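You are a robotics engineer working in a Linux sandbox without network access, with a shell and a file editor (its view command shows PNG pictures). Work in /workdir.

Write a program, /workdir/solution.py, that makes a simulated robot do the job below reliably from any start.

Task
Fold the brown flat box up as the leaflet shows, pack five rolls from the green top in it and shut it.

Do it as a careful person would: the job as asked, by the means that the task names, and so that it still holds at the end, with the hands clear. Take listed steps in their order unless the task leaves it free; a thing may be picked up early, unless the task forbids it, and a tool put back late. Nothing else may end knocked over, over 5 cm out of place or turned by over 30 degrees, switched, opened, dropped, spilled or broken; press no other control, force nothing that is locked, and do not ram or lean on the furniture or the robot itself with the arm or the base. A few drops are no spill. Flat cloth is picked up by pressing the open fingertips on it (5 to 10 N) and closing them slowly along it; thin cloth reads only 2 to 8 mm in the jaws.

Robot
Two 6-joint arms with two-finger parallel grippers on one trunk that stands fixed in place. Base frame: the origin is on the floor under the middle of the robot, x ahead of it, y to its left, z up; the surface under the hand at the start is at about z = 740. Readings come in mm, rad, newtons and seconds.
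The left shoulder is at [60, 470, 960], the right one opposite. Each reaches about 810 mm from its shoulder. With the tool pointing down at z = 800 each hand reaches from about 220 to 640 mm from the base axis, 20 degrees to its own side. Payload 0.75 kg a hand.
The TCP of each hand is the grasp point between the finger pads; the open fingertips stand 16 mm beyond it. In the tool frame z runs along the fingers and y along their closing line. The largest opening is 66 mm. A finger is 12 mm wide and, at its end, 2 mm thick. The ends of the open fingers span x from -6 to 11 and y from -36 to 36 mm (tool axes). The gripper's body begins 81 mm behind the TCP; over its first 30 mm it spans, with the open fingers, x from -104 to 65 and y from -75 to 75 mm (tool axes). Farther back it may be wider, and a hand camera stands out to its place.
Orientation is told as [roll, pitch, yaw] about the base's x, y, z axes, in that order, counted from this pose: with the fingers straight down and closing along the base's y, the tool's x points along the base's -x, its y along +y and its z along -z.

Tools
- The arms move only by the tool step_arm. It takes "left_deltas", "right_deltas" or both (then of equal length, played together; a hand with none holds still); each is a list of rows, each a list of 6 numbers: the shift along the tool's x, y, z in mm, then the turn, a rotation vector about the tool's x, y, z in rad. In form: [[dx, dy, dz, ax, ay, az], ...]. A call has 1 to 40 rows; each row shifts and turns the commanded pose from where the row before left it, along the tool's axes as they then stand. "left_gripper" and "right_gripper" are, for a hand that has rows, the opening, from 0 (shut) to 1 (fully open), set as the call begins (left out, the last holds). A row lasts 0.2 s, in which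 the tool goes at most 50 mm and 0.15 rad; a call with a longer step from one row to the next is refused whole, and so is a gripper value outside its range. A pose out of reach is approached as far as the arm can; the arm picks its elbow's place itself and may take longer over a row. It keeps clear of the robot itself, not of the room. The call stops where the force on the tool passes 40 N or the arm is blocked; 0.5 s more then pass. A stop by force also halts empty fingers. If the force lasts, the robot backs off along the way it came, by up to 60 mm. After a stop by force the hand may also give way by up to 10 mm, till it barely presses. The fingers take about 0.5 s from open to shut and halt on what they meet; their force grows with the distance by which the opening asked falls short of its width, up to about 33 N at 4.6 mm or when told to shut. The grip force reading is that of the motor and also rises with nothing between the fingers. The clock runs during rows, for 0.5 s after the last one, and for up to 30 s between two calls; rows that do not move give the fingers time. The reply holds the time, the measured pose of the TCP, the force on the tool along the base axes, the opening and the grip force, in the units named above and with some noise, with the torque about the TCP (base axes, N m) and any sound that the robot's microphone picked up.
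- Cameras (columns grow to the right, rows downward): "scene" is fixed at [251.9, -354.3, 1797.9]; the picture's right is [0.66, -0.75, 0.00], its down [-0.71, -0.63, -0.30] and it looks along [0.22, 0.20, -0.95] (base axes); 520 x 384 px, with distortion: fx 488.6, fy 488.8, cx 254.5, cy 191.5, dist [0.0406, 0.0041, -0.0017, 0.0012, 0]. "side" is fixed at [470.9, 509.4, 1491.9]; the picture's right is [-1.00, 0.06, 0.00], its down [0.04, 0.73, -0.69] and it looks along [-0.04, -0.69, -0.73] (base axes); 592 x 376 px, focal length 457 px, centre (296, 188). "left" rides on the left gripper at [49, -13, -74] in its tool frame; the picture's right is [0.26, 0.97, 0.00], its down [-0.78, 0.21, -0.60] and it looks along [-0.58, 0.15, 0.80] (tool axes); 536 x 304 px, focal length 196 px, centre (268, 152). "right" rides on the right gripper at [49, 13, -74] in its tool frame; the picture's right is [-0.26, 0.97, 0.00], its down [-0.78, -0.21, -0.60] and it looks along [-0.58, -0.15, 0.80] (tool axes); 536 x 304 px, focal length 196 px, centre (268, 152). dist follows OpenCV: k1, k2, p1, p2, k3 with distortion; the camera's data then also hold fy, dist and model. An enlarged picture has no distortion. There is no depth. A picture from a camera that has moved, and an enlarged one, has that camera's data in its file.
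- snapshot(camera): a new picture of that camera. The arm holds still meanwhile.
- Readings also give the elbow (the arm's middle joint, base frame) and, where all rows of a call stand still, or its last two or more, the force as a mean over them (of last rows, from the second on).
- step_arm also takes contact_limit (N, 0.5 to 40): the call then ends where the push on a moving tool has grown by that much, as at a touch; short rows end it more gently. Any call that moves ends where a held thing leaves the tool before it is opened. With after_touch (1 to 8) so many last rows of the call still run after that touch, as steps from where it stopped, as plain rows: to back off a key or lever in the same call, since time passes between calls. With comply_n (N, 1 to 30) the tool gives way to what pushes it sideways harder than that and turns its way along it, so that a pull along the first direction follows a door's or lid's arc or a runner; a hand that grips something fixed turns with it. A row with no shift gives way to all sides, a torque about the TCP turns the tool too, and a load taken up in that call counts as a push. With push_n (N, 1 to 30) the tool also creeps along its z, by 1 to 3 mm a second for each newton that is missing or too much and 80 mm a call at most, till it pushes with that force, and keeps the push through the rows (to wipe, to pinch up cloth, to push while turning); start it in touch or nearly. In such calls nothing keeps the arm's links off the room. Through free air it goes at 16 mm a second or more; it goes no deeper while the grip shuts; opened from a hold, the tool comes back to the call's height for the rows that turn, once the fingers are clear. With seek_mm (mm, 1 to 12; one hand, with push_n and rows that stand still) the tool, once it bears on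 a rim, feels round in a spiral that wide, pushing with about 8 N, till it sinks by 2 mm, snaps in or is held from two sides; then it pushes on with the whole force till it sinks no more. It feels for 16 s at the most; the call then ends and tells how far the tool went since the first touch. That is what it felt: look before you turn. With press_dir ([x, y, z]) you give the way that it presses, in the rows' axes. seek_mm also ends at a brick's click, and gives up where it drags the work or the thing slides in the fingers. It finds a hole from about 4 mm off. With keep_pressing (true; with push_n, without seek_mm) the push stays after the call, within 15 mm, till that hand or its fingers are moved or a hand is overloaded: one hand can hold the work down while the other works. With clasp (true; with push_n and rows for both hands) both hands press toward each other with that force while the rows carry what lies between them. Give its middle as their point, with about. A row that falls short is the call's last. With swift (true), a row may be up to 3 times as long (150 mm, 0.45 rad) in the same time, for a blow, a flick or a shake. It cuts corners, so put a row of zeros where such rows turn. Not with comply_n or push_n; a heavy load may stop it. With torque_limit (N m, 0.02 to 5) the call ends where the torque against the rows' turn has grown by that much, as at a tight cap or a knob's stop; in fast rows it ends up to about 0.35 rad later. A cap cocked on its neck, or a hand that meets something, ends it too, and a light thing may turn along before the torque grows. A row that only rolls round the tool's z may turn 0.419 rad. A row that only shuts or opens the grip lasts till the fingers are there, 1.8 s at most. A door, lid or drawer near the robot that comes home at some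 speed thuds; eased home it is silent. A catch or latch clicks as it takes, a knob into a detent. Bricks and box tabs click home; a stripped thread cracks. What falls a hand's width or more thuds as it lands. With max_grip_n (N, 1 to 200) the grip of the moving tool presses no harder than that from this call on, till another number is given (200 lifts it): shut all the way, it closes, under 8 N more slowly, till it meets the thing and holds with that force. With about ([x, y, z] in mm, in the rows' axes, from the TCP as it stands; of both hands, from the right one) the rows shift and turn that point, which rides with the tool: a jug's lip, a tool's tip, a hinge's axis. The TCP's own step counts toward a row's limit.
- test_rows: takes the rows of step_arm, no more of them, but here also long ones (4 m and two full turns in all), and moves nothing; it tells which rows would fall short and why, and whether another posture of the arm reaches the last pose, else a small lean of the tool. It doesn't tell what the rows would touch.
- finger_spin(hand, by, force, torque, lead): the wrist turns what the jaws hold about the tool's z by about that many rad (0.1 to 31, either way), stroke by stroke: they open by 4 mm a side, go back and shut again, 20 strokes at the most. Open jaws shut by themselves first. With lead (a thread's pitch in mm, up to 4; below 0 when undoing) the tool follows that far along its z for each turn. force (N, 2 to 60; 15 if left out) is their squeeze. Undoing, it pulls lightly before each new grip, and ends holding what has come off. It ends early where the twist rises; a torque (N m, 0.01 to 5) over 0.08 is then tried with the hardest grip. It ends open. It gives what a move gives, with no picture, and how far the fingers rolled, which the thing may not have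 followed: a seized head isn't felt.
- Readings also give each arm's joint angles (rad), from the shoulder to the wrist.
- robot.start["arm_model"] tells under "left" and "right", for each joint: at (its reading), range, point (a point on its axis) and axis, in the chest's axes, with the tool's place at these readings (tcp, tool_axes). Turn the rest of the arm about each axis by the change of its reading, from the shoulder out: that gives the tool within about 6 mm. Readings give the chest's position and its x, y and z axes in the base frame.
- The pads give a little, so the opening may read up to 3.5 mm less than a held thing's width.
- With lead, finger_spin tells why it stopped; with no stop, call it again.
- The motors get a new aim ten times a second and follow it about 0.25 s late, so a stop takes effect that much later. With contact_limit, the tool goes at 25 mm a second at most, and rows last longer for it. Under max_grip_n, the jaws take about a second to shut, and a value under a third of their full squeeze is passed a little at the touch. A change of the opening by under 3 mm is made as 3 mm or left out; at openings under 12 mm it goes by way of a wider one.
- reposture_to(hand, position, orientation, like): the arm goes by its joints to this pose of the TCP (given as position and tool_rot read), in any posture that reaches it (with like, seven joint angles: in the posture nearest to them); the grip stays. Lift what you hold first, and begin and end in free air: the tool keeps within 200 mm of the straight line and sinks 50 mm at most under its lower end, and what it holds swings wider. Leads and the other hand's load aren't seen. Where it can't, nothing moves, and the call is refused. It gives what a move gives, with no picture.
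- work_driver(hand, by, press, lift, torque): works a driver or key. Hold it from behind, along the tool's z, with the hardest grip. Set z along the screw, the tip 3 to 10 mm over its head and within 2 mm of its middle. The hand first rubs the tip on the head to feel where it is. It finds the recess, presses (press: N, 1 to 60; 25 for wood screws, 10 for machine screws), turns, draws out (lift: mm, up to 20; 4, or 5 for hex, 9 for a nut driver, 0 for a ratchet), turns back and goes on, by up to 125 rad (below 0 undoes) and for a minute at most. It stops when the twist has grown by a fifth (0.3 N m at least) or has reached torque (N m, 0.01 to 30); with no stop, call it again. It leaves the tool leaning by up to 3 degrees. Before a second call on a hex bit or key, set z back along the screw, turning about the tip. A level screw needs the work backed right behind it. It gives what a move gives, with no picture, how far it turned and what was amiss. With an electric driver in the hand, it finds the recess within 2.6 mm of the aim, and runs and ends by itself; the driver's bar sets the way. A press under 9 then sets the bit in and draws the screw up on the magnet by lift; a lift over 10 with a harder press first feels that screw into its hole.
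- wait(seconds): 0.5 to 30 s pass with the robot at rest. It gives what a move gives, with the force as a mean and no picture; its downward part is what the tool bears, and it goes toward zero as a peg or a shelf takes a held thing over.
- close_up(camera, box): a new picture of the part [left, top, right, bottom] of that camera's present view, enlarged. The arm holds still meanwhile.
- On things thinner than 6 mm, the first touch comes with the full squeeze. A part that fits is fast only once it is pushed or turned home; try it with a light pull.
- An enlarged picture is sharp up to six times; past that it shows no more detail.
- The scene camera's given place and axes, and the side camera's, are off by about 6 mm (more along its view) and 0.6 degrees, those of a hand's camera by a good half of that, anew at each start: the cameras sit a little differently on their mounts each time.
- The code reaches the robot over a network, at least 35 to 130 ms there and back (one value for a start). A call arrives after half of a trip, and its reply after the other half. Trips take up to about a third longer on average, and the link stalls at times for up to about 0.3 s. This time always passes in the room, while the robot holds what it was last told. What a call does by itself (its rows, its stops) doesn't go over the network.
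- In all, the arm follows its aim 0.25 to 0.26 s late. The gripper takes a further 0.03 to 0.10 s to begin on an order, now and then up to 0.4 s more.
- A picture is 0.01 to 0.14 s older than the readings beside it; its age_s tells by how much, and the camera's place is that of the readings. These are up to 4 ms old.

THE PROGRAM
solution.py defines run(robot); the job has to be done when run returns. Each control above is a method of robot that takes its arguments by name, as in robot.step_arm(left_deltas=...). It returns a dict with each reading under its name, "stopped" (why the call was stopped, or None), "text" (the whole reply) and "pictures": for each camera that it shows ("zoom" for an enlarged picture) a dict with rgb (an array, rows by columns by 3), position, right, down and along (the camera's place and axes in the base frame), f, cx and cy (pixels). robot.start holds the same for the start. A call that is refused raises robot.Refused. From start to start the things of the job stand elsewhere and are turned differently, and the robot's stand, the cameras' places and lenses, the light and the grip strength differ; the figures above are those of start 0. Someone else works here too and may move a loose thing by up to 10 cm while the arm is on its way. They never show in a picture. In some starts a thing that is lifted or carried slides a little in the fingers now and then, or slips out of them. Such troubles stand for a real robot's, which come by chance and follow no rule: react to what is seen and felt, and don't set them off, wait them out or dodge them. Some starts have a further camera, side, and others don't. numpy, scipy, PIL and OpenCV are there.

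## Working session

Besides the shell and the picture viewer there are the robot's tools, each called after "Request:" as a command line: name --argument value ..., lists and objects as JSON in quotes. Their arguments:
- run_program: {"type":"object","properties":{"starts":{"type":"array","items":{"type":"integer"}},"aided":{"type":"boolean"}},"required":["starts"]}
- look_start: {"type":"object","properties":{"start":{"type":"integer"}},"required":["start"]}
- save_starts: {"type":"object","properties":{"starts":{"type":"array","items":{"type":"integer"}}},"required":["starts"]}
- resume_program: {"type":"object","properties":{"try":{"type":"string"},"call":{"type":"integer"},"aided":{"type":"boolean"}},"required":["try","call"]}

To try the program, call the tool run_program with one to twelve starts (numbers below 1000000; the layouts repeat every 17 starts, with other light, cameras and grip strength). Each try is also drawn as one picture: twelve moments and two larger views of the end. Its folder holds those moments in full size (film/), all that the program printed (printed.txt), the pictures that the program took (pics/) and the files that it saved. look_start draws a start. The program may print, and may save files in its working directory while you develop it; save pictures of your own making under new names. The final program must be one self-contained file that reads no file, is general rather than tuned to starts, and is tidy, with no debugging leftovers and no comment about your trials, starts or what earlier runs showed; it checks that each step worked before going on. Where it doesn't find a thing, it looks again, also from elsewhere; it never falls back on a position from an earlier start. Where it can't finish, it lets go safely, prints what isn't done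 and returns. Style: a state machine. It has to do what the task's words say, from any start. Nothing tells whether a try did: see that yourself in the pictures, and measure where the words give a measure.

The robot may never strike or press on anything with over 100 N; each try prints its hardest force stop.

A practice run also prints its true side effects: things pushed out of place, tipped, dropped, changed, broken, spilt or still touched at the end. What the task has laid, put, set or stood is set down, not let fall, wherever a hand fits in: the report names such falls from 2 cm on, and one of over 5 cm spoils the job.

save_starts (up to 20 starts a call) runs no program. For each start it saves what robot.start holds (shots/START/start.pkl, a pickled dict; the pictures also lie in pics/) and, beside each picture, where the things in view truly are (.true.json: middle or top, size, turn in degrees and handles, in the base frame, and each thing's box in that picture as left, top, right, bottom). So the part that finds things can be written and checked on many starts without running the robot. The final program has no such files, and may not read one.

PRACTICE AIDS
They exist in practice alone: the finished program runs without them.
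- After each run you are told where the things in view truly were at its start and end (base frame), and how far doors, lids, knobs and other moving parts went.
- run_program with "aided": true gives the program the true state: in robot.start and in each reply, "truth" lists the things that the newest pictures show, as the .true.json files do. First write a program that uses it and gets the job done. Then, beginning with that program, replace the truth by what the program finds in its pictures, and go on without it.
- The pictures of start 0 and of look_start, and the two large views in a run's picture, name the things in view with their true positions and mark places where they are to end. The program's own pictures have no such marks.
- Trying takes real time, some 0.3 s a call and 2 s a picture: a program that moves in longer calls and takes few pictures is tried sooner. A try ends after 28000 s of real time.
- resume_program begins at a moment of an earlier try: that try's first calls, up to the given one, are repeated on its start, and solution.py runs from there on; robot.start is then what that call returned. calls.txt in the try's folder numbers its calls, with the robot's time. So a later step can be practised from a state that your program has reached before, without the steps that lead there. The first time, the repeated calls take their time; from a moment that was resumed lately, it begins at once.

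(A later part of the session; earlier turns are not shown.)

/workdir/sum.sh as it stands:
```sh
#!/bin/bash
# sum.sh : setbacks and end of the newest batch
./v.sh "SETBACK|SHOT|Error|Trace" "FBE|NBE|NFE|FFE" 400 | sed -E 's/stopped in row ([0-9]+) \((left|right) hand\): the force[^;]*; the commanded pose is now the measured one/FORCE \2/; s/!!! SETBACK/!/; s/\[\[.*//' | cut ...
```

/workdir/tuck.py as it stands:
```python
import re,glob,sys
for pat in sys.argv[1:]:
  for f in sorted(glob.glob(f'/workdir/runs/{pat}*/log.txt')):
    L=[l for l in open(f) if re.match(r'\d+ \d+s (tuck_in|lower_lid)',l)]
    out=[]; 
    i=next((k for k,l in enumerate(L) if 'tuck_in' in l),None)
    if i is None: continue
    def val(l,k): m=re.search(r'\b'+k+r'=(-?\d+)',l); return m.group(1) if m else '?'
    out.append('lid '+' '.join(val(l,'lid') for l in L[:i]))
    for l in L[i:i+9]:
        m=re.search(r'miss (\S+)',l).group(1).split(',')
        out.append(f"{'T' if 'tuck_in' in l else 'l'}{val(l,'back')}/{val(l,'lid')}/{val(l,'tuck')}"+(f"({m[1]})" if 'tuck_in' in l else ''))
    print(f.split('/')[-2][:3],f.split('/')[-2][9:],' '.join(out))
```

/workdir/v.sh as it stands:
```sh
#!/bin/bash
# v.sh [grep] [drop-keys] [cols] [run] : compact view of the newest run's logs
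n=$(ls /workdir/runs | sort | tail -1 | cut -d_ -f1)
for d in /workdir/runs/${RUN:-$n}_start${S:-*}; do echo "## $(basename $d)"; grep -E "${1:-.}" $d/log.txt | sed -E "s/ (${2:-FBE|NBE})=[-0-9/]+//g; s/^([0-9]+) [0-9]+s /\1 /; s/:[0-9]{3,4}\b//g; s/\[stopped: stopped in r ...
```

Request:
run_program --starts '[424,425,426,427,428,429,430,431,432,433,434,435]' --aided true

```text
start 424: the program ran to its end; ended at 1413 s after 880 calls; force stops 0; side effects: none; picture: runs/165_start424/film.png
truly, at the start (base frame, mm): brown flat box middle [516.0, -298.0, 741.0], turned 171.0 degrees; roll middle [463.0, 67.0, 750.0], turned 26.0 degrees; brown flat box inside top [516.0, -300.0, 743.0], turned 171.0 degrees; roll middle [454.0, -17.0, 750.0], turned 19.0 degrees; roll middle [366.0, -48.0, 750.0], turned -107.0 degrees; roll middle [370.0, 103.0, 750.0], turned -11.0 degrees; roll middle [561.0, 12.0, 750.0], turned 140.0 degrees; brown flat box right side middle [385.0, -277.0, 741.0], turned to 0.0 degrees (shut 90.0, open 0.0); brown flat box right front ear middle [402.0, -171.0, 741.0], turned to -0.0 degrees (shut 90.0, open 0.0); brown flat box right back ear middle [368.0, -383.0, 741.0], turned to 0.0 degrees (shut 90.0, open 0.0); brown flat box front wall middle [533.0, -191.0, 741.0], turned to -0.0 degrees (shut 90.0, open 0.0); brown flat box wall top middle [538.0, -161.0, 741.0], turned to -0.0 degrees (shut 90.0, open 0.0); brown flat box inner wall middle [543.0, -132.0, 741.0], turned to -0.0 degrees (shut 90.0, open 0.0); brown flat box back wall middle [499.0, -405.0, 741.0], turned to -0.0 degrees (shut 90.0, open 0.0); brown flat box right lid wing middle [361.0, -490.0, 741.0], turned to 0.0 degrees (shut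 90.0, open 0.0); brown flat box left side middle [648.0, -319.0, 741.0], turned to 0.0 degrees (shut 90.0, open 0.0)
truly, at the end (base frame, mm): brown flat box middle [399.0, 63.0, 741.0], turned 180.0 degrees; roll middle [350.0, 98.0, 753.0], turned -48.0 degrees; brown flat box inside top [399.0, 61.0, 743.0], turned 180.0 degrees; roll middle [445.0, 19.0, 753.0], turned -19.0 degrees; roll middle [349.0, 19.0, 753.0], turned 88.0 degrees; roll middle [449.0, 96.0, 753.0], turned -19.0 degrees; roll middle [399.0, 59.0, 753.0], turned -55.0 degrees; hinge pin middle [439.0, 572.0, 759.0], turned -90.0 degrees; hinge pin middle [477.0, 572.0, 759.0], turned -90.0 degrees; hinge pin middle [515.0, 572.0, 759.0], turned -90.0 degrees; pin rest middle [495.0, 575.0, 750.0], turned -90.0 degrees; brown flat box wall top middle [399.0, 141.0, 795.0], turned to 88.3 degrees (shut 90.0, open 0.0); brown flat box right front ear middle [322.0, 141.0, 768.0], turned to 89.6 degrees (shut 90.0, open 0.0); hinge pin middle [553.0, 572.0, 759.0], turned -90.0 degrees; brown flat box front wall middle [399.0, 144.0, 768.0], turned to 89.5 degrees (shut 90.0, open 0.0); brown flat box inner wall middle [399.0, 137.0, 769.0], turned to 90.9 degrees (shut 90.0, open 0.0)
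truly, parts that move: brown flat box right side turns from 90 (shut) to 0 (open) degrees: 0 at the start, 0 to 139.4 on the way, 89.6 at the end; brown flat box right front ear turns from 90 (shut) to 0 (open) degrees: -0 at the start, -9.8 to 170 on the way, 89.6 at the end; brown flat box right back ear turns from 90 (shut) to 0 (open) degrees: 0 at the start, -9.7 to 168.5 on the way, 89.4 at the end; brown flat box front wall turns from 90 (shut) to 0 (open) degrees: -0 at the start, -1.9 to 91 on the way, 89.5 at the end; brown flat box wall top turns from 90 (shut) to 0 (open) degrees: -0 at the start, -0.1 to 98.6 on the way, 88.3 at the end; brown flat box inner wall turns from 90 (shut) to 0 (open) degrees: -0 at the start, -1.3 to 110.3 on the way, 90.9 at the end; brown flat box back wall turns from 90 (shut) to 0 (open) degrees: -0 at the start, -0.2 to 90.5 on the way, 87.4 at the end; brown flat box right lid wing turns from 90 (shut) to 0 (open) degrees: 0 at the start, 0 to 165.3 on the way, 94.2 at the end

start 425: the program ran to its end; ended at 259 s after 187 calls; force stops 2, the hardest at 40 N; side effects: none; picture: runs/165_start425/film.png
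truly, at the start (base frame, mm): brown flat box middle [449.0, -232.0, 741.0], turned -158.0 degrees; roll middle [477.0, 123.0, 750.0], turned 84.0 degrees; brown flat box inside top [449.0, -234.0, 743.0], turned -158.0 degrees; roll middle [327.0, 9.0, 750.0], turned -101.0 degrees; roll middle [566.0, 120.0, 750.0], turned 94.0 degrees; roll middle [440.0, 27.0, 750.0], turned 35.0 degrees; roll middle [355.0, 140.0, 750.0], turned -27.0 degrees; brown flat box right side middle [325.0, -282.0, 741.0], turned to 0.0 degrees (shut 90.0, open 0.0); brown flat box front wall middle [409.0, -132.0, 741.0], turned to -0.0 degrees (shut 90.0, open 0.0); brown flat box inner wall middle [387.0, -77.0, 741.0], turned to -0.0 degrees (shut 90.0, open 0.0); brown flat box back wall middle [489.0, -333.0, 741.0], turned to -0.0 degrees (shut 90.0, open 0.0); brown flat box right front ear middle [285.0, -182.0, 741.0], turned to -0.0 degrees (shut 90.0, open 0.0); brown flat box wall top middle [397.0, -104.0, 741.0], turned to -0.0 degrees (shut 90.0, open 0.0); brown flat box right back ear middle [365.0, -382.0, 741.0], turned to 0.0 degrees (shut 90.0, open 0.0); brown flat box left side middle [572.0, -183.0, 741.0], turned to 0.0 degrees (shut 90.0, open 0.0); brown flat box left front ear middle [532.0, -83.0, 741.0], turned to -0.0 degrees (shut 90.0, open 0.0)
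truly, at the end (base frame, mm): brown flat box middle [502.0, -216.0, 742.0], turned -164.0 degrees; roll middle [294.0, 208.0, 750.0], turned -27.0 degrees; brown flat box inside top [502.0, -217.0, 743.0], turned -164.0 degrees; roll middle [355.0, 211.0, 750.0], turned 82.0 degrees; roll middle [422.0, 209.0, 750.0], turned 92.0 degrees; roll middle [484.0, 211.0, 750.0], turned 53.0 degrees; roll middle [550.0, 211.0, 750.0], turned -69.0 degrees; brown flat box right side middle [394.0, -247.0, 767.0], turned to 76.9 degrees (shut 90.0, open 0.0); brown flat box right front ear middle [361.0, -145.0, 767.0], turned to -6.0 degrees (shut 90.0, open 0.0); brown flat box right back ear middle [422.0, -351.0, 767.0], turned to -6.0 degrees (shut 90.0, open 0.0); brown flat box front wall middle [471.0, -112.0, 742.0], turned to 0.5 degrees (shut 90.0, open 0.0); brown flat box back wall middle [533.0, -320.0, 742.0], turned to -0.0 degrees (shut 90.0, open 0.0); brown flat box wall top middle [463.0, -83.0, 742.0], turned to -0.1 degrees (shut 90.0, open 0.0); brown flat box inner wall middle [455.0, -55.0, 742.0], turned to -0.1 degrees (shut 90.0, open 0.0); brown flat box left side middle [630.0, -178.0, 742.0], turned to 0.3 degrees (shut 90.0, open 0.0); brown flat box left front ear middle [599.0, -75.0, 742.0], turned to 1.3 degrees (shut 90.0, open 0.0)
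truly, parts that move: brown flat box right side turns from 90 (shut) to 0 (open) degrees: 0 at the start, 0 to 143.9 on the way, 76.9 at the end; brown flat box front wall turns from 90 (shut) to 0 (open) degrees: -0 at the start, -0 to 0.5 on the way, 0.5 at the end; brown flat box inner wall turns from 90 (shut) to 0 (open) degrees: -0 at the start, -0.1 to -0 on the way, -0.1 at the end; brown flat box back wall turns from 90 (shut) to 0 (open) degrees: -0 at the start, -0.5 to 0.1 on the way, -0 at the end; brown flat box right front ear turns from 90 (shut) to 0 (open) degrees: -0 at the start, -20.1 to -0 on the way, -6 at the end; brown flat box wall top turns from 90 (shut) to 0 (open) degrees: -0 at the start, -0.1 to -0 on the way, -0.1 at the end; brown flat box right back ear turns from 90 (shut) to 0 (open) degrees: 0 at the start, -20.1 to 0 on the way, -6 at the end; brown flat box left side turns from 90 (shut) to 0 (open) degrees: 0 at the start, 0 to 0.3 on the way, 0.3 at the end

start 426: the program ran to its end; ended at 1422 s after 907 calls; force stops 0; side effects: none; picture: runs/165_start426/film.png
truly, at the start (base frame, mm): brown flat box middle [532.0, -317.0, 741.0], turned 179.0 degrees; roll middle [351.0, 13.0, 750.0], turned -102.0 degrees; brown flat box inside top [532.0, -319.0, 743.0], turned 179.0 degrees; roll middle [556.0, 134.0, 750.0], turned 54.0 degrees; roll middle [578.0, -17.0, 750.0], turned 122.0 degrees; roll middle [490.0, -44.0, 750.0], turned -22.0 degrees; roll middle [433.0, 121.0, 750.0], turned -58.0 degrees; brown flat box right front ear middle [401.0, -207.0, 741.0], turned to -0.0 degrees (shut 90.0, open 0.0); brown flat box right side middle [398.0, -314.0, 741.0], turned to 0.0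 degrees (shut 90.0, open 0.0); brown flat box front wall middle [534.0, -209.0, 741.0], turned to -0.0 degrees (shut 90.0, open 0.0); brown flat box wall top middle [534.0, -179.0, 741.0], turned to -0.0 degrees (shut 90.0, open 0.0); brown flat box inner wall middle [535.0, -149.0, 741.0], turned to -0.0 degrees (shut 90.0, open 0.0); brown flat box right back ear middle [396.0, -422.0, 741.0], turned to 0.0 degrees (shut 90.0, open 0.0); brown flat box back wall middle [529.0, -425.0, 741.0], turned to -0.0 degrees (shut 90.0, open 0.0)
truly, at the end (base frame, mm): brown flat box middle [401.0, 67.0, 741.0], turned -179.0 degrees; roll middle [448.0, 22.0, 753.0], turned -3.0 degrees; brown flat box inside top [401.0, 65.0, 743.0], turned -179.0 degrees; roll middle [449.0, 107.0, 753.0], turned -104.0 degrees; roll middle [352.0, 102.0, 753.0], turned -133.0 degrees; roll middle [353.0, 22.0, 753.0], turned 105.0 degrees; roll middle [398.0, 65.0, 753.0], turned 27.0 degrees; brown flat box wall top middle [400.0, 145.0, 795.0], turned to 89.1 degrees (shut 90.0, open 0.0); brown flat box right front ear middle [322.0, 144.0, 768.0], turned to 89.6 degrees (shut 90.0, open 0.0); brown flat box front wall middle [400.0, 149.0, 768.0], turned to 89.5 degrees (shut 90.0, open 0.0); brown flat box inner wall middle [400.0, 141.0, 769.0], turned to 90.1 degrees (shut 90.0, open 0.0); brown flat box lid flap middle [400.0, 137.0, 766.0], turned to 85.3 degrees (shut 90.0, open 0.0); brown flat box left front ear middle [477.0, 146.0, 768.0], turned to 89.6 degrees (shut 90.0, open 0.0); brown flat box right side middle [294.0, 65.0, 768.0], turned to 89.6 degrees (shut 90.0, open 0.0); brown flat box right lid wing middle [299.0, 61.0, 771.0], turned to 92.1 degrees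 (shut 90.0, open 0.0); brown flat box lid middle [401.0, 60.0, 791.0], turned to 94.4 degrees (shut 90.0, open 0.0)
truly, parts that move: brown flat box right front ear turns from 90 (shut) to 0 (open) degrees: -0 at the start, -12.2 to 166.9 on the way, 89.6 at the end; brown flat box right side turns from 90 (shut) to 0 (open) degrees: 0 at the start, 0 to 140.6 on the way, 89.6 at the end; brown flat box front wall turns from 90 (shut) to 0 (open) degrees: -0 at the start, -0.4 to 90.7 on the way, 89.5 at the end; brown flat box wall top turns from 90 (shut) to 0 (open) degrees: -0 at the start, -0 to 98.5 on the way, 89.1 at the end; brown flat box inner wall turns from 90 (shut) to 0 (open) degrees: -0 at the start, -1.7 to 110.6 on the way, 90.1 at the end; brown flat box right back ear turns from 90 (shut) to 0 (open) degrees: 0 at the start, -12.2 to 168.3 on the way, 89.5 at the end; brown flat box back wall turns from 90 (shut) to 0 (open) degrees: -0 at the start, -0.4 to 90.5 on the way, 87.7 at the end; brown flat box right lid wing turns from 90 (shut) to 0 (open) degrees: 0 at the start, 0 to 166.4 on the way, 92.1 at the end

start 427: the program ran to its end; ended at 1352 s after 885 calls; force stops 0; side effects: none; picture: runs/165_start427/film.png
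truly, at the start (base frame, mm): brown flat box middle [435.0, -249.0, 741.0], turned 179.0 degrees; roll middle [347.0, 76.0, 750.0], turned -33.0 degrees; brown flat box inside top [435.0, -250.0, 743.0], turned 179.0 degrees; roll middle [310.0, -24.0, 750.0], turned -65.0 degrees; roll middle [440.0, -20.0, 750.0], turned 10.0 degrees; roll middle [447.0, 82.0, 750.0], turned 29.0 degrees; roll middle [556.0, 22.0, 750.0], turned 82.0 degrees; brown flat box back wall middle [433.0, -357.0, 741.0], turned to -0.0 degrees (shut 90.0, open 0.0); brown flat box right side middle [302.0, -246.0, 741.0], turned to 0.0 degrees (shut 90.0, open 0.0); brown flat box right back ear middle [300.0, -354.0, 741.0], turned to 0.0 degrees (shut 90.0, open 0.0); brown flat box front wall middle [437.0, -140.0, 741.0], turned to -0.0 degrees (shut 90.0, open 0.0); brown flat box left side middle [568.0, -251.0, 741.0], turned to 0.0 degrees (shut 90.0, open 0.0); brown flat box wall top middle [438.0, -111.0, 741.0], turned to -0.0 degrees (shut 90.0, open 0.0); brown flat box right front ear middle [304.0, -139.0, 741.0], turned to -0.0 degrees (shut 90.0, open 0.0); brown flat box left back ear middle [566.0, -359.0, 741.0], turned to 0.0 degrees (shut 90.0, open 0.0); brown flat box lid middle [431.0, -460.0, 741.0], turned to 0.0 degrees (shut 90.0, open 0.0)
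truly, at the end (base frame, mm): brown flat box middle [405.0, 60.0, 741.0], turned -179.0 degrees; roll middle [355.0, 16.0, 753.0], turned -11.0 degrees; brown flat box inside top [405.0, 59.0, 743.0], turned -179.0 degrees; roll middle [451.0, 16.0, 753.0], turned -82.0 degrees; roll middle [451.0, 100.0, 753.0], turned 51.0 degrees; roll middle [354.0, 97.0, 753.0], turned -25.0 degrees; roll middle [402.0, 56.0, 753.0], turned -2.0 degrees; hinge pin middle [389.0, 522.0, 759.0], turned -90.0 degrees; hinge pin middle [427.0, 522.0, 759.0], turned -90.0 degrees; hinge pin middle [465.0, 522.0, 759.0], turned -90.0 degrees; pin rest middle [445.0, 525.0, 750.0], turned -90.0 degrees; hinge pin middle [503.0, 522.0, 759.0], turned -90.0 degrees; brown flat box wall top middle [404.0, 139.0, 795.0], turned to 90.2 degrees (shut 90.0, open 0.0); brown flat box right front ear middle [327.0, 138.0, 768.0], turned to 89.6 degrees (shut 90.0, open 0.0); brown flat box front wall middle [404.0, 142.0, 768.0], turned to 89.5 degrees (shut 90.0, open 0.0); brown flat box inner wall middle [404.0, 135.0, 768.0], turned to 89.1 degrees (shut 90.0, open 0.0)
truly, parts that move: brown flat box back wall turns from 90 (shut) to 0 (open) degrees: -0 at the start, -0.3 to 90.5 on the way, 87.6 at the end; brown flat box right side turns from 90 (shut) to 0 (open) degrees: 0 at the start, 0 to 140.3 on the way, 89.6 at the end; brown flat box right back ear turns from 90 (shut) to 0 (open) degrees: 0 at the start, -11.7 to 168.4 on the way, 89.5 at the end; brown flat box front wall turns from 90 (shut) to 0 (open) degrees: -0 at the start, -0.2 to 92.5 on the way, 89.5 at the end; brown flat box left side turns from 90 (shut) to 0 (open) degrees: 0 at the start, 0 to 139.9 on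 the way, 89.5 at the end; brown flat box wall top turns from 90 (shut) to 0 (open) degrees: -0 at the start, -0.1 to 98.5 on the way, 90.2 at the end; brown flat box right front ear turns from 90 (shut) to 0 (open) degrees: -0 at the start, -11.7 to 168.3 on the way, 89.6 at the end; brown flat box left back ear turns from 90 (shut) to 0 (open) degrees: 0 at the start, -11.7 to 172 on the way, 89.5 at the end

start 428: the program ran to its end; ended at 1333 s after 865 calls; force stops 0; side effects: none; picture: runs/165_start428/film.png
truly, at the start (base frame, mm): brown flat box middle [439.0, -175.0, 741.0], turned -178.0 degrees; roll middle [385.0, 89.0, 750.0], turned -90.0 degrees; brown flat box inside top [439.0, -176.0, 743.0], turned -178.0 degrees; roll middle [476.0, 84.0, 750.0], turned 18.0 degrees; roll middle [625.0, 83.0, 750.0], turned 81.0 degrees; roll middle [556.0, 180.0, 750.0], turned 83.0 degrees; roll middle [418.0, 168.0, 750.0], turned -23.0 degrees; brown flat box right front ear middle [303.0, -71.0, 741.0], turned to -0.0 degrees (shut 90.0, open 0.0); brown flat box right side middle [306.0, -179.0, 741.0], turned to 0.0 degrees (shut 90.0, open 0.0); brown flat box inner wall middle [434.0, -7.0, 741.0], turned to -0.0 degrees (shut 90.0, open 0.0); brown flat box front wall middle [436.0, -66.0, 741.0], turned to -0.0 degrees (shut 90.0, open 0.0); brown flat box wall top middle [435.0, -37.0, 741.0], turned to -0.0 degrees (shut 90.0, open 0.0); brown flat box right back ear middle [309.0, -286.0, 741.0], turned to 0.0 degrees (shut 90.0, open 0.0); brown flat box back wall middle [442.0, -283.0, 741.0], turned to -0.0 degrees (shut 90.0, open 0.0); brown flat box left front ear middle [568.0, -63.0, 741.0], turned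 to -0.0 degrees (shut 90.0, open 0.0); brown flat box left side middle [572.0, -171.0, 741.0], turned to 0.0 degrees (shut 90.0, open 0.0)
truly, at the end (base frame, mm): brown flat box middle [398.0, 19.0, 741.0], turned -180.0 degrees; roll middle [350.0, 53.0, 753.0], turned -131.0 degrees; brown flat box inside top [398.0, 18.0, 743.0], turned -180.0 degrees; roll middle [447.0, 55.0, 753.0], turned -2.0 degrees; roll middle [350.0, -24.0, 753.0], turned 31.0 degrees; roll middle [446.0, -26.0, 753.0], turned 5.0 degrees; roll middle [396.0, 16.0, 753.0], turned 98.0 degrees; hinge pin middle [439.0, 622.0, 759.0], turned -90.0 degrees; hinge pin middle [477.0, 622.0, 759.0], turned -90.0 degrees; hinge pin middle [515.0, 622.0, 759.0], turned -90.0 degrees; pin rest middle [495.0, 625.0, 750.0], turned -90.0 degrees; hinge pin middle [553.0, 622.0, 759.0], turned -90.0 degrees; brown flat box wall top middle [398.0, 98.0, 795.0], turned to 85.6 degrees (shut 90.0, open 0.0); brown flat box right front ear middle [321.0, 98.0, 768.0], turned to 89.6 degrees (shut 90.0, open 0.0); brown flat box front wall middle [398.0, 101.0, 768.0], turned to 89.5 degrees (shut 90.0, open 0.0); brown flat box inner wall middle [398.0, 94.0, 769.0], turned to 93.6 degrees (shut 90.0, open 0.0)
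truly, parts that move: brown flat box right front ear turns from 90 (shut) to 0 (open) degrees: -0 at the start, -10.3 to 166.6 on the way, 89.6 at the end; brown flat box right side turns from 90 (shut) to 0 (open) degrees: 0 at the start, 0 to 139.5 on the way, 89.6 at the end; brown flat box inner wall turns from 90 (shut) to 0 (open) degrees: -0 at the start, -1.6 to 111.1 on the way, 93.6 at the end; brown flat box front wall turns from 90 (shut) to 0 (open) degrees: -0 at the start, -0.2 to 91.8 on the way, 89.5 at the end; brown flat box wall top turns from 90 (shut) to 0 (open) degrees: -0 at the start, -0.1 to 98.3 on the way, 85.6 at the end; brown flat box right back ear turns from 90 (shut) to 0 (open) degrees: 0 at the start, -10.3 to 169 on the way, 89.4 at the end; brown flat box back wall turns from 90 (shut) to 0 (open) degrees: -0 at the start, -0.4 to 90.5 on the way, 87.3 at the end; brown flat box left front ear turns from 90 (shut) to 0 (open) degrees: -0 at the start, -6.3 to 172 on the way, 89.6 at the end

start 429: the program ran to its end; ended at 1438 s after 911 calls; force stops 0; side effects: none; picture: runs/165_start429/film.png
truly, at the start (base frame, mm): brown flat box middle [448.0, -245.0, 741.0], turned -153.0 degrees; roll middle [291.0, 26.0, 750.0], turned -94.0 degrees; brown flat box inside top [449.0, -246.0, 743.0], turned -153.0 degrees; roll middle [322.0, 142.0, 750.0], turned -15.0 degrees; roll middle [461.0, 38.0, 750.0], turned -16.0 degrees; roll middle [487.0, 123.0, 750.0], turned 118.0 degrees; roll middle [460.0, 256.0, 750.0], turned 69.0 degrees; brown flat box inner wall middle [372.0, -96.0, 741.0], turned to -0.0 degrees (shut 90.0, open 0.0); brown flat box right front ear middle [281.0,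 -210.0, 741.0], turned to -0.0 degrees (shut 90.0, open 0.0); brown flat box wall top middle [385.0, -122.0, 741.0], turned to -0.0 degrees (shut 90.0, open 0.0); brown flat box front wall middle [399.0, -148.0, 741.0], turned to -0.0 degrees (shut 90.0, open 0.0); brown flat box left front ear middle [517.0, -88.0, 741.0], turned to -0.0 degrees (shut 90.0, open 0.0); brown flat box right side middle [330.0, -306.0, 741.0], turned to 0.0 degrees (shut 90.0, open 0.0); brown flat box right back ear middle [379.0, -401.0, 741.0], turned to 0.0 degrees (shut 90.0, open 0.0)
truly, at the end (base frame, mm): brown flat box middle [405.0, 52.0, 741.0], turned -180.0 degrees; roll middle [454.0, 89.0, 753.0], turned -53.0 degrees; brown flat box inside top [405.0, 50.0, 743.0], turned -180.0 degrees; roll middle [359.0, 8.0, 753.0], turned 68.0 degrees; roll middle [453.0, 6.0, 753.0], turned -14.0 degrees; roll middle [408.0, 47.0, 753.0], turned -37.0 degrees; roll middle [358.0, 90.0, 753.0], turned 11.0 degrees; hinge pin middle [389.0, 672.0, 759.0], turned -90.0 degrees; hinge pin middle [427.0, 672.0, 759.0], turned -90.0 degrees; hinge pin middle [465.0, 672.0, 759.0], turned -90.0 degrees; brown flat box wall top middle [405.0, 131.0, 795.0], turned to 89.3 degrees (shut 90.0, open 0.0); brown flat box right front ear middle [328.0, 130.0, 768.0], turned to 89.6 degrees (shut 90.0, open 0.0); pin rest middle [445.0, 675.0, 750.0], turned -90.0 degrees; brown flat box front wall middle [405.0, 134.0, 768.0], turned to 89.5 degrees (shut 90.0, open 0.0); hinge pin middle [503.0, 672.0, 759.0], turned -90.0 degrees; brown flat box inner wall middle [405.0, 127.0, 769.0], turned to 89.9 degrees (shut 90.0, open 0.0)
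truly, parts that move: brown flat box inner wall turns from 90 (shut) to 0 (open) degrees: -0 at the start, -1.6 to 110.1 on the way, 89.9 at the end; brown flat box right front ear turns from 90 (shut) to 0 (open) degrees: -0 at the start, -29.6 to 169 on the way, 89.6 at the end; brown flat box wall top turns from 90 (shut) to 0 (open) degrees: -0 at the start, -0.1 to 98.6 on the way, 89.3 at the end; brown flat box front wall turns from 90 (shut) to 0 (open) degrees: -0 at the start, -0.3 to 90.6 on the way, 89.5 at the end; brown flat box left front ear turns from 90 (shut) to 0 (open) degrees: -0 at the start, -11.7 to 171.7 on the way, 89.6 at the end; brown flat box right side turns from 90 (shut) to 0 (open) degrees: 0 at the start, 0 to 147.6 on the way, 89.5 at the end; brown flat box right back ear turns from 90 (shut) to 0 (open) degrees: 0 at the start, -29.5 to 171.4 on the way, 89.5 at the end; brown flat box right lid wing turns from 90 (shut) to 0 (open) degrees: 0 at the start, 0 to 165.8 on the way, 91.9 at the end

start 430: the program ran to its end; ended at 1426 s after 897 calls; force stops 0; side effects: none; picture: runs/165_start430/film.png
truly, at the start (base frame, mm): brown flat box middle [481.0, -304.0, 741.0], turned -163.0 degrees; roll middle [437.0, -16.0, 750.0], turned 14.0 degrees; brown flat box inside top [481.0, -306.0, 743.0], turned -163.0 degrees; roll middle [361.0, -34.0, 750.0], turned -86.0 degrees; roll middle [390.0, 119.0, 750.0], turned -11.0 degrees; roll middle [506.0, 76.0, 750.0], turned 55.0 degrees; roll middle [592.0, -81.0, 750.0], turned 110.0 degrees; brown flat box right front ear middle [322.0, -241.0, 741.0], turned to -0.0 degrees (shut 90.0, open 0.0); brown flat box inner wall middle [431.0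, -144.0, 741.0], turned to -0.0 degrees (shut 90.0, open 0.0); brown flat box front wall middle [449.0, -201.0, 741.0], turned to -0.0 degrees (shut 90.0, open 0.0); brown flat box wall top middle [440.0, -172.0, 741.0], turned to -0.0 degrees (shut 90.0, open 0.0); brown flat box right side middle [353.0, -343.0, 741.0], turned to 0.0 degrees (shut 90.0, open 0.0); brown flat box left front ear middle [576.0, -162.0, 741.0], turned to -0.0 degrees (shut 90.0, open 0.0); brown flat box right back ear middle [385.0, -446.0, 741.0], turned to 0.0 degrees (shut 90.0, open 0.0); brown flat box back wall middle [512.0, -408.0, 741.0], turned to -0.0 degrees (shut 90.0, open 0.0); brown flat box left side middle [608.0, -265.0, 741.0], turned to 0.0 degrees (shut 90.0, open 0.0)
truly, at the end (base frame, mm): brown flat box middle [402.0, 66.0, 741.0], turned -179.0 degrees; roll middle [354.0, 100.0, 753.0], turned -52.0 degrees; brown flat box inside top [402.0, 64.0, 743.0], turned -179.0 degrees; roll middle [355.0, 22.0, 753.0], turned 9.0 degrees; roll middle [450.0, 23.0, 753.0], turned -22.0 degrees; roll middle [450.0, 105.0, 753.0], turned -115.0 degrees; roll middle [401.0, 63.0, 753.0], turned 180.0 degrees; hinge pin middle [388.0, 522.0, 759.0], turned -90.0 degrees; hinge pin middle [426.0, 522.0, 759.0], turned -90.0 degrees; hinge pin middle [464.0, 522.0, 759.0], turned -90.0 degrees; pin rest middle [445.0, 525.0, 750.0], turned -90.0 degrees; hinge pin middle [502.0, 522.0, 759.0], turned -90.0 degrees; brown flat box wall top middle [400.0, 145.0, 795.0], turned to 88.5 degrees (shut 90.0, open 0.0); brown flat box right front ear middle [323.0, 143.0, 768.0], turned to 89.6 degrees (shut 90.0, open 0.0); brown flat box front wall middle [400.0, 148.0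, 768.0], turned to 89.5 degrees (shut 90.0, open 0.0); brown flat box inner wall middle [400.0, 141.0, 769.0], turned to 90.7 degrees (shut 90.0, open 0.0)
truly, parts that move: brown flat box right front ear turns from 90 (shut) to 0 (open) degrees: -0 at the start, -12.2 to 171.1 on the way, 89.6 at the end; brown flat box inner wall turns from 90 (shut) to 0 (open) degrees: -0 at the start, -1.4 to 111.1 on the way, 90.7 at the end; brown flat box front wall turns from 90 (shut) to 0 (open) degrees: -0 at the start, -1.1 to 91.9 on the way, 89.5 at the end; brown flat box wall top turns from 90 (shut) to 0 (open) degrees: -0 at the start, -0.2 to 98.1 on the way, 88.5 at the end; brown flat box right side turns from 90 (shut) to 0 (open) degrees: 0 at the start, 0 to 140.6 on the way, 89.6 at the end; brown flat box left front ear turns from 90 (shut) to 0 (open) degrees: -0 at the start, -0.2 to 168.4 on the way, 89.6 at the end; brown flat box right back ear turns from 90 (shut) to 0 (open) degrees: 0 at the start, -12.2 to 170.5 on the way, 89.5 at the end; brown flat box back wall turns from 90 (shut) to 0 (open) degrees: -0 at the start, -0.6 to 90.5 on the way, 87.6 at the end

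start 431: the program ran to its end; ended at 1327 s after 849 calls; force stops 0; side effects: none; picture: runs/165_start431/film.png
truly, at the start (base frame, mm): brown flat box middle [450.0, -174.0, 741.0], turned 171.0 degrees; roll middle [397.0, 75.0, 750.0], turned -90.0 degrees; brown flat box inside top [449.0, -176.0, 743.0], turned 171.0 degrees; roll middle [609.0, 75.0, 750.0], turned 110.0 degrees; roll middle [544.0, 189.0, 750.0], turned 81.0 degrees; roll middle [440.0, 222.0, 750.0], turned -47.0 degrees; roll middle [495.0, 76.0, 750.0], turned 17.0 degrees; brown flat box right side middle [318.0, -153.0, 741.0], turned to 0.0 degrees (shut 90.0, open 0.0); brown flat box right back ear middle [301.0, -259.0, 741.0], turned to 0.0 degrees (shut 90.0, open 0.0); brown flat box back wall middle [432.0, -281.0, 741.0], turned to -0.0 degrees (shut 90.0, open 0.0); brown flat box right front ear middle [335.0, -47.0, 741.0], turned to -0.0 degrees (shut 90.0, open 0.0); brown flat box inner wall middle [476.0, -9.0, 741.0], turned to -0.0 degrees (shut 90.0, open 0.0); brown flat box front wall middle [467.0, -67.0, 741.0], turned to -0.0 degrees (shut 90.0, open 0.0); brown flat box wall top middle [472.0, -38.0, 741.0], turned to -0.0 degrees (shut 90.0, open 0.0); brown flat box right lid wing middle [294.0, -367.0, 741.0], turned to 0.0 degrees (shut 90.0, open 0.0); brown flat box left side middle [581.0, -196.0, 741.0], turned to 0.0 degrees (shut 90.0, open 0.0)
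truly, at the end (base frame, mm): brown flat box middle [396.0, 41.0, 741.0], turned -179.0 degrees; roll middle [349.0, -3.0, 753.0], turned -39.0 degrees; brown flat box inside top [396.0, 39.0, 743.0], turned -179.0 degrees; roll middle [445.0, 76.0, 753.0], turned 86.0 degrees; roll middle [347.0, 76.0, 753.0], turned -130.0 degrees; roll middle [445.0, -3.0, 753.0], turned -100.0 degrees; roll middle [399.0, 37.0, 753.0], turned 103.0 degrees; hinge pin middle [438.0, 622.0, 759.0], turned -90.0 degrees; hinge pin middle [476.0, 622.0, 759.0], turned -90.0 degrees; hinge pin middle [514.0, 622.0, 759.0], turned -90.0 degrees; pin rest middle [495.0, 625.0, 750.0], turned -90.0 degrees; brown flat box wall top middle [395.0, 120.0, 795.0], turned to 87.7 degrees (shut 90.0, open 0.0); brown flat box right front ear middle [318.0, 119.0, 768.0], turned to 89.6 degrees (shut 90.0, open 0.0); brown flat box front wall middle [395.0, 123.0, 768.0], turned to 89.5 degrees (shut 90.0, open 0.0); hinge pin middle [552.0, 622.0, 759.0], turned -90.0 degrees; brown flat box inner wall middle [395.0, 116.0, 769.0], turned to 91.5 degrees (shut 90.0, open 0.0)
truly, parts that move: brown flat box right side turns from 90 (shut) to 0 (open) degrees: 0 at the start, 0 to 138.1 on the way, 89.6 at the end; brown flat box right back ear turns from 90 (shut) to 0 (open) degrees: 0 at the start, -6.3 to 170.3 on the way, 89.4 at the end; brown flat box back wall turns from 90 (shut) to 0 (open) degrees: -0 at the start, -0.3 to 90.5 on the way, 87.5 at the end; brown flat box right front ear turns from 90 (shut) to 0 (open) degrees: -0 at the start, -6.3 to 166.9 on the way, 89.6 at the end; brown flat box inner wall turns from 90 (shut) to 0 (open) degrees: -0 at the start, -1.4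 to 110.8 on the way, 91.5 at the end; brown flat box front wall turns from 90 (shut) to 0 (open) degrees: -0 at the start, -0.2 to 90.7 on the way, 89.5 at the end; brown flat box wall top turns from 90 (shut) to 0 (open) degrees: -0 at the start, -0.1 to 98.6 on the way, 87.7 at the end; brown flat box right lid wing turns from 90 (shut) to 0 (open) degrees: 0 at the start, 0 to 165.6 on the way, 91.3 at the end

start 432: the program ran to its end; ended at 1376 s after 888 calls; force stops 1, the hardest at 40 N; side effects: none; picture: runs/165_start432/film.png
truly, at the start (base frame, mm): brown flat box middle [447.0, -117.0, 741.0], turned 138.0 degrees; roll middle [539.0, 266.0, 750.0], turned 88.0 degrees; brown flat box inside top [446.0, -119.0, 743.0], turned 138.0 degrees; roll middle [321.0, 251.0, 750.0], turned -20.0 degrees; roll middle [431.0, 160.0, 750.0], turned -4.0 degrees; roll middle [559.0, 164.0, 750.0], turned 111.0 degrees; roll middle [328.0, 173.0, 750.0], turned -90.0 degrees; brown flat box right side middle [349.0, -28.0, 741.0], turned to 0.0 degrees (shut 90.0, open 0.0); brown flat box right back ear middle [276.0, -108.0, 741.0], turned to 0.0 degrees (shut 90.0, open 0.0); brown flat box right front ear middle [421.0, 52.0, 741.0], turned to -0.0 degrees (shut 90.0, open 0.0); brown flat box back wall middle [375.0, -198.0, 741.0], turned to -0.0 degrees (shut 90.0, open 0.0); brown flat box front wall middle [520.0, -37.0, 741.0], turned to -0.0 degrees (shut 90.0, open 0.0); brown flat box wall top middle [540.0, -15.0, 741.0], turned to -0.0 degrees (shut 90.0, open 0.0); brown flat box right lid wing middle [212.0, -194.0, 741.0], turned to 0.0 degrees (shut 90.0, open 0.0); brown flat box inner wall middle [560.0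, 7.0, 741.0], turned to -0.0 degrees (shut 90.0, open 0.0); brown flat box lid middle [305.0, -274.0, 741.0], turned to -0.0 degrees (shut 90.0, open 0.0)
truly, at the end (base frame, mm): brown flat box middle [404.0, 25.0, 741.0], turned -180.0 degrees; roll middle [357.0, -19.0, 753.0], turned 114.0 degrees; brown flat box inside top [404.0, 23.0, 743.0], turned -180.0 degrees; roll middle [355.0, 60.0, 753.0], turned -54.0 degrees; roll middle [454.0, -20.0, 753.0], turned -60.0 degrees; roll middle [452.0, 65.0, 753.0], turned -71.0 degrees; roll middle [402.0, 20.0, 753.0], turned 109.0 degrees; hinge pin middle [426.0, 722.0, 759.0], turned -90.0 degrees; brown flat box wall top middle [404.0, 103.0, 795.0], turned to 86.9 degrees (shut 90.0, open 0.0); brown flat box right front ear middle [326.0, 103.0, 768.0], turned to 89.6 degrees (shut 90.0, open 0.0); hinge pin middle [464.0, 722.0, 759.0], turned -90.0 degrees; brown flat box front wall middle [404.0, 107.0, 768.0], turned to 89.5 degrees (shut 90.0, open 0.0); pin rest middle [445.0, 725.0, 750.0], turned -90.0 degrees; brown flat box inner wall middle [404.0, 99.0, 769.0], turned to 92.3 degrees (shut 90.0, open 0.0); brown flat box lid flap middle [404.0, 95.0, 767.0], turned to 85.6 degrees (shut 90.0, open 0.0); hinge pin middle [502.0, 722.0, 759.0], turned -90.0 degrees
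truly, parts that move: brown flat box right side turns from 90 (shut) to 0 (open) degrees: 0 at the start, 0 to 134.7 on the way, 89.6 at the end; brown flat box right back ear turns from 90 (shut) to 0 (open) degrees: 0 at the start, -1.3 to 169.4 on the way, 89.4 at the end; brown flat box right front ear turns from 90 (shut) to 0 (open) degrees: -0 at the start, -1.2 to 164.4 on the way, 89.6 at the end; brown flat box back wall turns from 90 (shut) to 0 (open) degrees: -0 at the start, -0.3 to 90.5 on the way, 87.4 at the end; brown flat box front wall turns from 90 (shut) to 0 (open) degrees: -0 at the start, -0.7 to 90.6 on the way, 89.5 at the end; brown flat box wall top turns from 90 (shut) to 0 (open) degrees: -0 at the start, -0.1 to 98.3 on the way, 86.9 at the end; brown flat box right lid wing turns from 90 (shut) to 0 (open) degrees: 0 at the start, 0 to 166.6 on the way, 94.6 at the end; brown flat box inner wall turns from 90 (shut) to 0 (open) degrees: -0 at the start, -1.3 to 110.2 on the way, 92.3 at the end

start 433: the program ran to its end; ended at 1492 s after 943 calls; force stops 0; side effects: none; picture: runs/165_start433/film.png
truly, at the start (base frame, mm): brown flat box middle [388.0, -252.0, 741.0], turned -178.0 degrees; roll middle [541.0, 21.0, 750.0], turned 78.0 degrees; brown flat box inside top [388.0, -254.0, 743.0], turned -178.0 degrees; roll middle [358.0, 151.0, 750.0], turned -65.0 degrees; roll middle [452.0, 35.0, 750.0], turned -12.0 degrees; roll middle [493.0, 163.0, 750.0], turned 92.0 degrees; roll middle [309.0, 36.0, 750.0], turned -82.0 degrees; brown flat box back wall middle [392.0, -360.0, 741.0], turned to -0.0 degrees (shut 90.0, open 0.0); brown flat box front wall middle [384.0, -144.0, 741.0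], turned to -0.0 degrees (shut 90.0, open 0.0); brown flat box left side middle [521.0, -247.0, 741.0], turned to 0.0 degrees (shut 90.0, open 0.0); brown flat box right side middle [255.0, -257.0, 741.0], turned to 0.0 degrees (shut 90.0, open 0.0); brown flat box wall top middle [383.0, -114.0, 741.0], turned to -0.0 degrees (shut 90.0, open 0.0); brown flat box left back ear middle [525.0, -355.0, 741.0], turned to 0.0 degrees (shut 90.0, open 0.0); brown flat box right back ear middle [259.0, -364.0, 741.0], turned to 0.0 degrees (shut 90.0, open 0.0); brown flat box inner wall middle [382.0, -85.0, 741.0], turned to -0.0 degrees (shut 90.0, open 0.0); brown flat box left front ear middle [517.0, -140.0, 741.0], turned to -0.0 degrees (shut 90.0, open 0.0)
truly, at the end (base frame, mm): brown flat box middle [397.0, 59.0, 741.0], turned -179.0 degrees; roll middle [348.0, 16.0, 753.0], turned 35.0 degrees; brown flat box inside top [397.0, 58.0, 743.0], turned -179.0 degrees; roll middle [445.0, 96.0, 753.0], turned -109.0 degrees; roll middle [396.0, 57.0, 753.0], turned -29.0 degrees; roll middle [446.0, 14.0, 753.0], turned 13.0 degrees; brown flat box wall top middle [396.0, 138.0, 795.0], turned to 86.2 degrees (shut 90.0, open 0.0); brown flat box right front ear middle [319.0, 137.0, 768.0], turned to 89.6 degrees (shut 90.0, open 0.0); brown flat box front wall middle [396.0, 141.0, 768.0], turned to 89.5 degrees (shut 90.0, open 0.0); brown flat box inner wall middle [396.0, 134.0, 769.0], turned to 93.0 degrees (shut 90.0, open 0.0); brown flat box lid flap middle [396.0, 130.0, 769.0], turned to 86.1 degrees (shut 90.0, open 0.0); brown flat box left front ear middle [474.0, 139.0, 768.0], turned to 89.6 degrees (shut 90.0, open 0.0); brown flat box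 right side middle [290.0, 58.0, 768.0], turned to 89.5 degrees (shut 90.0, open 0.0); brown flat box right lid wing middle [296.0, 54.0, 772.0], turned to 91.3 degrees (shut 90.0, open 0.0); brown flat box lid middle [397.0, 52.0, 793.0], turned to 93.7 degrees (shut 90.0, open 0.0)
truly, parts that move: brown flat box back wall turns from 90 (shut) to 0 (open) degrees: -0 at the start, -0.6 to 90.5 on the way, 87.2 at the end; brown flat box front wall turns from 90 (shut) to 0 (open) degrees: -0 at the start, -0.2 to 90.5 on the way, 89.5 at the end; brown flat box left side turns from 90 (shut) to 0 (open) degrees: 0 at the start, 0 to 140 on the way, 89.3 at the end; brown flat box right side turns from 90 (shut) to 0 (open) degrees: 0 at the start, 0 to 142.4 on the way, 89.5 at the end; brown flat box wall top turns from 90 (shut) to 0 (open) degrees: -0 at the start, -0.1 to 97.8 on the way, 86.2 at the end; brown flat box left back ear turns from 90 (shut) to 0 (open) degrees: 0 at the start, -11.4 to 172 on the way, 89.4 at the end; brown flat box right back ear turns from 90 (shut) to 0 (open) degrees: 0 at the start, -16.7 to 169.8 on the way, 89.4 at the end; brown flat box inner wall turns from 90 (shut) to 0 (open) degrees: -0 at the start, -1.5 to 110.3 on the way, 93 at the end

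start 434: the program ran to its end; ended at 1439 s after 898 calls; force stops 0; side effects: none; picture: runs/165_start434/film.png
truly, at the start (base frame, mm): brown flat box middle [457.0, -232.0, 741.0], turned 165.0 degrees; roll middle [394.0, 25.0, 750.0], turned 20.0 degrees; brown flat box inside top [457.0, -233.0, 743.0], turned 165.0 degrees; roll middle [327.0, 132.0, 750.0], turned 78.0 degrees; roll middle [534.0, 42.0, 750.0], turned 75.0 degrees; roll middle [297.0, -58.0, 750.0], turned -117.0 degrees; roll middle [289.0, 32.0, 750.0], turned -45.0 degrees; brown flat box right side middle [329.0, -197.0, 741.0], turned to 0.0 degrees (shut 90.0, open 0.0); brown flat box right front ear middle [357.0, -93.0, 741.0], turned to -0.0 degrees (shut 90.0, open 0.0); brown flat box front wall middle [486.0, -127.0, 741.0], turned to -0.0 degrees (shut 90.0, open 0.0); brown flat box wall top middle [493.0, -98.0, 741.0], turned to -0.0 degrees (shut 90.0, open 0.0); brown flat box right back ear middle [300.0, -300.0, 741.0], turned to 0.0 degrees (shut 90.0, open 0.0); brown flat box inner wall middle [501.0, -70.0, 741.0], turned to -0.0 degrees (shut 90.0, open 0.0); brown flat box back wall middle [428.0, -336.0, 741.0], turned to -0.0 degrees (shut 90.0, open 0.0); brown flat box left side middle [585.0, -267.0, 741.0], turned to 0.0 degrees (shut 90.0, open 0.0); brown flat box left front ear middle [614.0, -163.0, 741.0], turned to -0.0 degrees (shut 90.0, open 0.0)
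truly, at the end (base frame, mm): brown flat box middle [393.0, 64.0, 741.0], turned -179.0 degrees; roll middle [441.0, 19.0, 753.0], turned 39.0 degrees; brown flat box inside top [393.0, 62.0, 743.0], turned -179.0 degrees; roll middle [345.0, 20.0, 753.0], turned 29.0 degrees; roll middle [441.0, 100.0, 753.0], turned -68.0 degrees; roll middle [345.0, 99.0, 753.0], turned -13.0 degrees; roll middle [392.0, 59.0, 753.0], turned -57.0 degrees; hinge pin middle [339.0, 572.0, 759.0], turned -90.0 degrees; hinge pin middle [377.0, 572.0, 759.0], turned -90.0 degrees; hinge pin middle [415.0, 572.0, 759.0], turned -90.0 degrees; pin rest middle [395.0, 575.0, 750.0], turned -90.0 degrees; hinge pin middle [453.0, 572.0, 759.0], turned -90.0 degrees; brown flat box wall top middle [392.0, 142.0, 795.0], turned to 88.2 degrees (shut 90.0, open 0.0); brown flat box right front ear middle [314.0, 141.0, 768.0], turned to 89.6 degrees (shut 90.0, open 0.0); brown flat box front wall middle [392.0, 145.0, 768.0], turned to 89.5 degrees (shut 90.0, open 0.0); brown flat box inner wall middle [392.0, 138.0, 769.0], turned to 91.1 degrees (shut 90.0, open 0.0)
truly, parts that move: brown flat box right side turns from 90 (shut) to 0 (open) degrees: 0 at the start, 0 to 140.5 on the way, 89.5 at the end; brown flat box right front ear turns from 90 (shut) to 0 (open) degrees: -0 at the start, -12.3 to 169.2 on the way, 89.6 at the end; brown flat box front wall turns from 90 (shut) to 0 (open) degrees: -0 at the start, -0.2 to 91.1 on the way, 89.5 at the end; brown flat box wall top turns from 90 (shut) to 0 (open) degrees: -0 at the start, -0.1 to 97.5 on the way, 88.2 at the end; brown flat box right back ear turns from 90 (shut) to 0 (open) degrees: 0 at the start, -12.2 to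 171.9 on the way, 89.4 at the end; brown flat box inner wall turns from 90 (shut) to 0 (open) degrees: -0 at the start, -0.1 to 109 on the way, 91.1 at the end; brown flat box back wall turns from 90 (shut) to 0 (open) degrees: -0 at the start, -0.5 to 90.5 on the way, 87.5 at the end; brown flat box left side turns from 90 (shut) to 0 (open) degrees: 0 at the start, 0 to 138 on the way, 89.4 at the end

start 435: the program ran to its end; ended at 1314 s after 857 calls; force stops 0; side effects: none; picture: runs/165_start435/film.png
truly, at the start (base frame, mm): brown flat box middle [447.0, -235.0, 741.0], turned -156.0 degrees; roll middle [456.0, 54.0, 750.0], turned -2.0 degrees; brown flat box inside top [448.0, -237.0, 743.0], turned -156.0 degrees; roll middle [445.0, 167.0, 750.0], turned 25.0 degrees; roll middle [316.0, 29.0, 750.0], turned -114.0 degrees; roll middle [349.0, 172.0, 750.0], turned -4.0 degrees; roll middle [530.0, 149.0, 750.0], turned 77.0 degrees; brown flat box inner wall middle [380.0, -82.0, 741.0], turned to -0.0 degrees (shut 90.0, open 0.0); brown flat box right side middle [325.0, -289.0, 741.0], turned to 0.0 degrees (shut 90.0, open 0.0); brown flat box right front ear middle [282.0, -190.0, 741.0], turned to -0.0 degrees (shut 90.0, open 0.0); brown flat box front wall middle [404.0, -136.0, 741.0], turned to -0.0 degrees (shut 90.0, open 0.0); brown flat box wall top middle [392.0, -109.0, 741.0], turned to -0.0 degrees (shut 90.0, open 0.0); brown flat box right back ear middle [368.0, -387.0, 741.0], turned to 0.0 degrees (shut 90.0, open 0.0); brown flat box back wall middle [490.0, -334.0, 741.0], turned to -0.0 degrees (shut 90.0, open 0.0); brown flat box left front ear middle [526.0, -83.0, 741.0], turned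 to -0.0 degrees (shut 90.0, open 0.0); brown flat box left side middle [569.0, -182.0, 741.0], turned to 0.0 degrees (shut 90.0, open 0.0)
truly, at the end (base frame, mm): brown flat box middle [401.0, 28.0, 741.0], turned -179.0 degrees; roll middle [352.0, 62.0, 753.0], turned -26.0 degrees; brown flat box inside top [401.0, 26.0, 743.0], turned -179.0 degrees; roll middle [352.0, -17.0, 753.0], turned 52.0 degrees; roll middle [449.0, 66.0, 753.0], turned -42.0 degrees; roll middle [401.0, 23.0, 753.0], turned -56.0 degrees; roll middle [448.0, -15.0, 753.0], turned -66.0 degrees; hinge pin middle [389.0, 622.0, 759.0], turned -90.0 degrees; hinge pin middle [427.0, 622.0, 759.0], turned -90.0 degrees; hinge pin middle [465.0, 622.0, 759.0], turned -90.0 degrees; pin rest middle [445.0, 625.0, 750.0], turned -90.0 degrees; hinge pin middle [503.0, 622.0, 759.0], turned -90.0 degrees; brown flat box wall top middle [399.0, 106.0, 795.0], turned to 88.6 degrees (shut 90.0, open 0.0); brown flat box right front ear middle [322.0, 105.0, 768.0], turned to 89.6 degrees (shut 90.0, open 0.0); brown flat box front wall middle [399.0, 109.0, 768.0], turned to 89.5 degrees (shut 90.0, open 0.0); brown flat box inner wall middle [399.0, 102.0, 769.0], turned to 90.6 degrees (shut 90.0, open 0.0)
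truly, parts that move: brown flat box inner wall turns from 90 (shut) to 0 (open) degrees: -0 at the start, -1.2 to 110.2 on the way, 90.6 at the end; brown flat box right side turns from 90 (shut) to 0 (open) degrees: 0 at the start, 0 to 140.1 on the way, 89.6 at the end; brown flat box right front ear turns from 90 (shut) to 0 (open) degrees: -0 at the start, -11.3 to 169.4 on the way, 89.6 at the end; brown flat box front wall turns from 90 (shut) to 0 (open) degrees: -0 at the start, -1.7 to 90.6 on the way, 89.5 at the end; brown flat box wall top turns from 90 (shut) to 0 (open) degrees: -0 at the start, -0.1 to 98.4 on the way, 88.6 at the end; brown flat box right back ear turns from 90 (shut) to 0 (open) degrees: 0 at the start, -11.3 to 170.4 on the way, 89.5 at the end; brown flat box back wall turns from 90 (shut) to 0 (open) degrees: -0 at the start, -0.5 to 90.5 on the way, 87.6 at the end; brown flat box left front ear turns from 90 (shut) to 0 (open) degrees: -0 at the start, -18 to 169.2 on the way, 89.6 at the end
```

```bash
cd /workdir; ./sum.sh; python3 tuck.py 165 | cut -c1-200
```

```text
## 165_start424
SHOT end front=90 inner=91 rim=88 box 399 63 0 
## 165_start425
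! near_side FORCE right send <- push <- fold <- fold_flap <- near_side
SHOT end NS=77 box 502 -216 16 
## 165_start426
SHOT end front=90 inner=90 lid=94 NS=90 NW=92 rim=89 tuck=85 box 401 67 1 
## 165_start427
! clear the roll is not in the jaws carry <- shift_roll <- put_aside <- clear
SHOT end front=90 inner=89 rim=90 box 405 60 1 
## 165_start428
SHOT end front=90 inner=94 rim=86 box 398 19 0 
## 165_start429
! clear the roll is not in the jaws carry <- shift_roll <- put_aside <- clear
SHOT end front=90 inner=90 rim=89 box 405 52 0 
## 165_start430
SHOT end front=90 inner=91 rim=88 box 402 66 1 
## 165_start431
SHOT end front=90 inner=92 rim=88 box 396 41 1 
## 165_start432
SHOT end front=90 inner=92 rim=87 tuck=86 box 404 25 0 
## 165_start433
SHOT end front=90 inner=93 lid=94 NS=90 NW=91 rim=86 tuck=86 box 397 59 1 
## 165_start434
SHOT end front=90 inner=91 rim=88 box 393 64 1 
## 165_start435
SHOT end front=90 inner=91 rim=89 box 401 28 1 
165 424 lid 50 52 54 57 T90/58/71(1) T90/59/71(1) T90/59/71(-0) T90/60/107(2) T90/60/109(1) T90/60/107(2) l90/65/106 T90/65/105(3) l90/68/105
165 426 lid 52 55 58 T90/59/68(-1) T90/59/68(-0) T90/60/107(2) T90/60/109(1) T90/60/107(1) l90/63/106 T89/64/105(2) l89/67/105 T89/67/105(2)
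165 427 lid 52 55 57 59 T90/60/70(-0) T90/61/70(1) T90/61/70(0) T90/62/107(2) T90/62/110(-0) T90/62/107(1) l88/68/104 T88/69/104(1) l88/73/104
165 428 lid 52 54 57 59 T90/60/73(1) T90/60/73(2) T90/61/73(-1) T90/61/107(2) T90/61/111(0) T90/61/107(2) l88/67/104 T88/68/104(3) l87/74/100
165 429 lid 51 53 55 59 T90/60/74(-2) T90/60/74(0) T90/60/74(-1) T90/60/105(2) T90/60/109(0) l90/62/109 T90/62/105(3) l90/64/105 T90/65/104(3)
165 430 lid 52 53 55 57 61 T90/62/72(0) T90/62/72(-0) T90/62/72(-1) T90/63/106(2) T90/63/108(0) T90/63/106(1) l88/70/103 T88/72/104(0) T88/72/103(1)
165 431 lid 52 55 57 60 T90/61/71(0) T90/61/71(1) T90/61/71(-1) T90/62/106(2) T90/62/109(0) T90/62/104(3) l89/68/101 T88/69/102(2) l88/74/100
165 432 lid 50 52 54 57 T90/59/73(0) T90/59/73(2) T90/59/73(0) T90/60/106(3) T90/60/109(1) T90/60/107(2) l89/64/106 T89/65/105(2) l89/68/105
165 433 lid 50 52 56 58 T90/58/65(2) T90/59/65(2) T90/59/65(-1) T90/60/103(4) T90/61/107(1) T90/61/104(3) l89/65/101 T89/66/100(4) l89/67/99
165 434 lid 51 53 57 60 T90/60/69(1) T90/61/69(1) T90/61/69(-1) T90/62/106(1) T90/62/107(1) l90/66/109 T90/67/103(3) l90/71/103 T90/72/103(3)
165 435 lid 51 55 57 T90/58/73(-0) T90/59/73(1) T90/59/73(-1) T90/59/105(3) T90/59/109(0) T90/60/106(2) l90/62/105 T90/62/104(3) l90/64/104
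```

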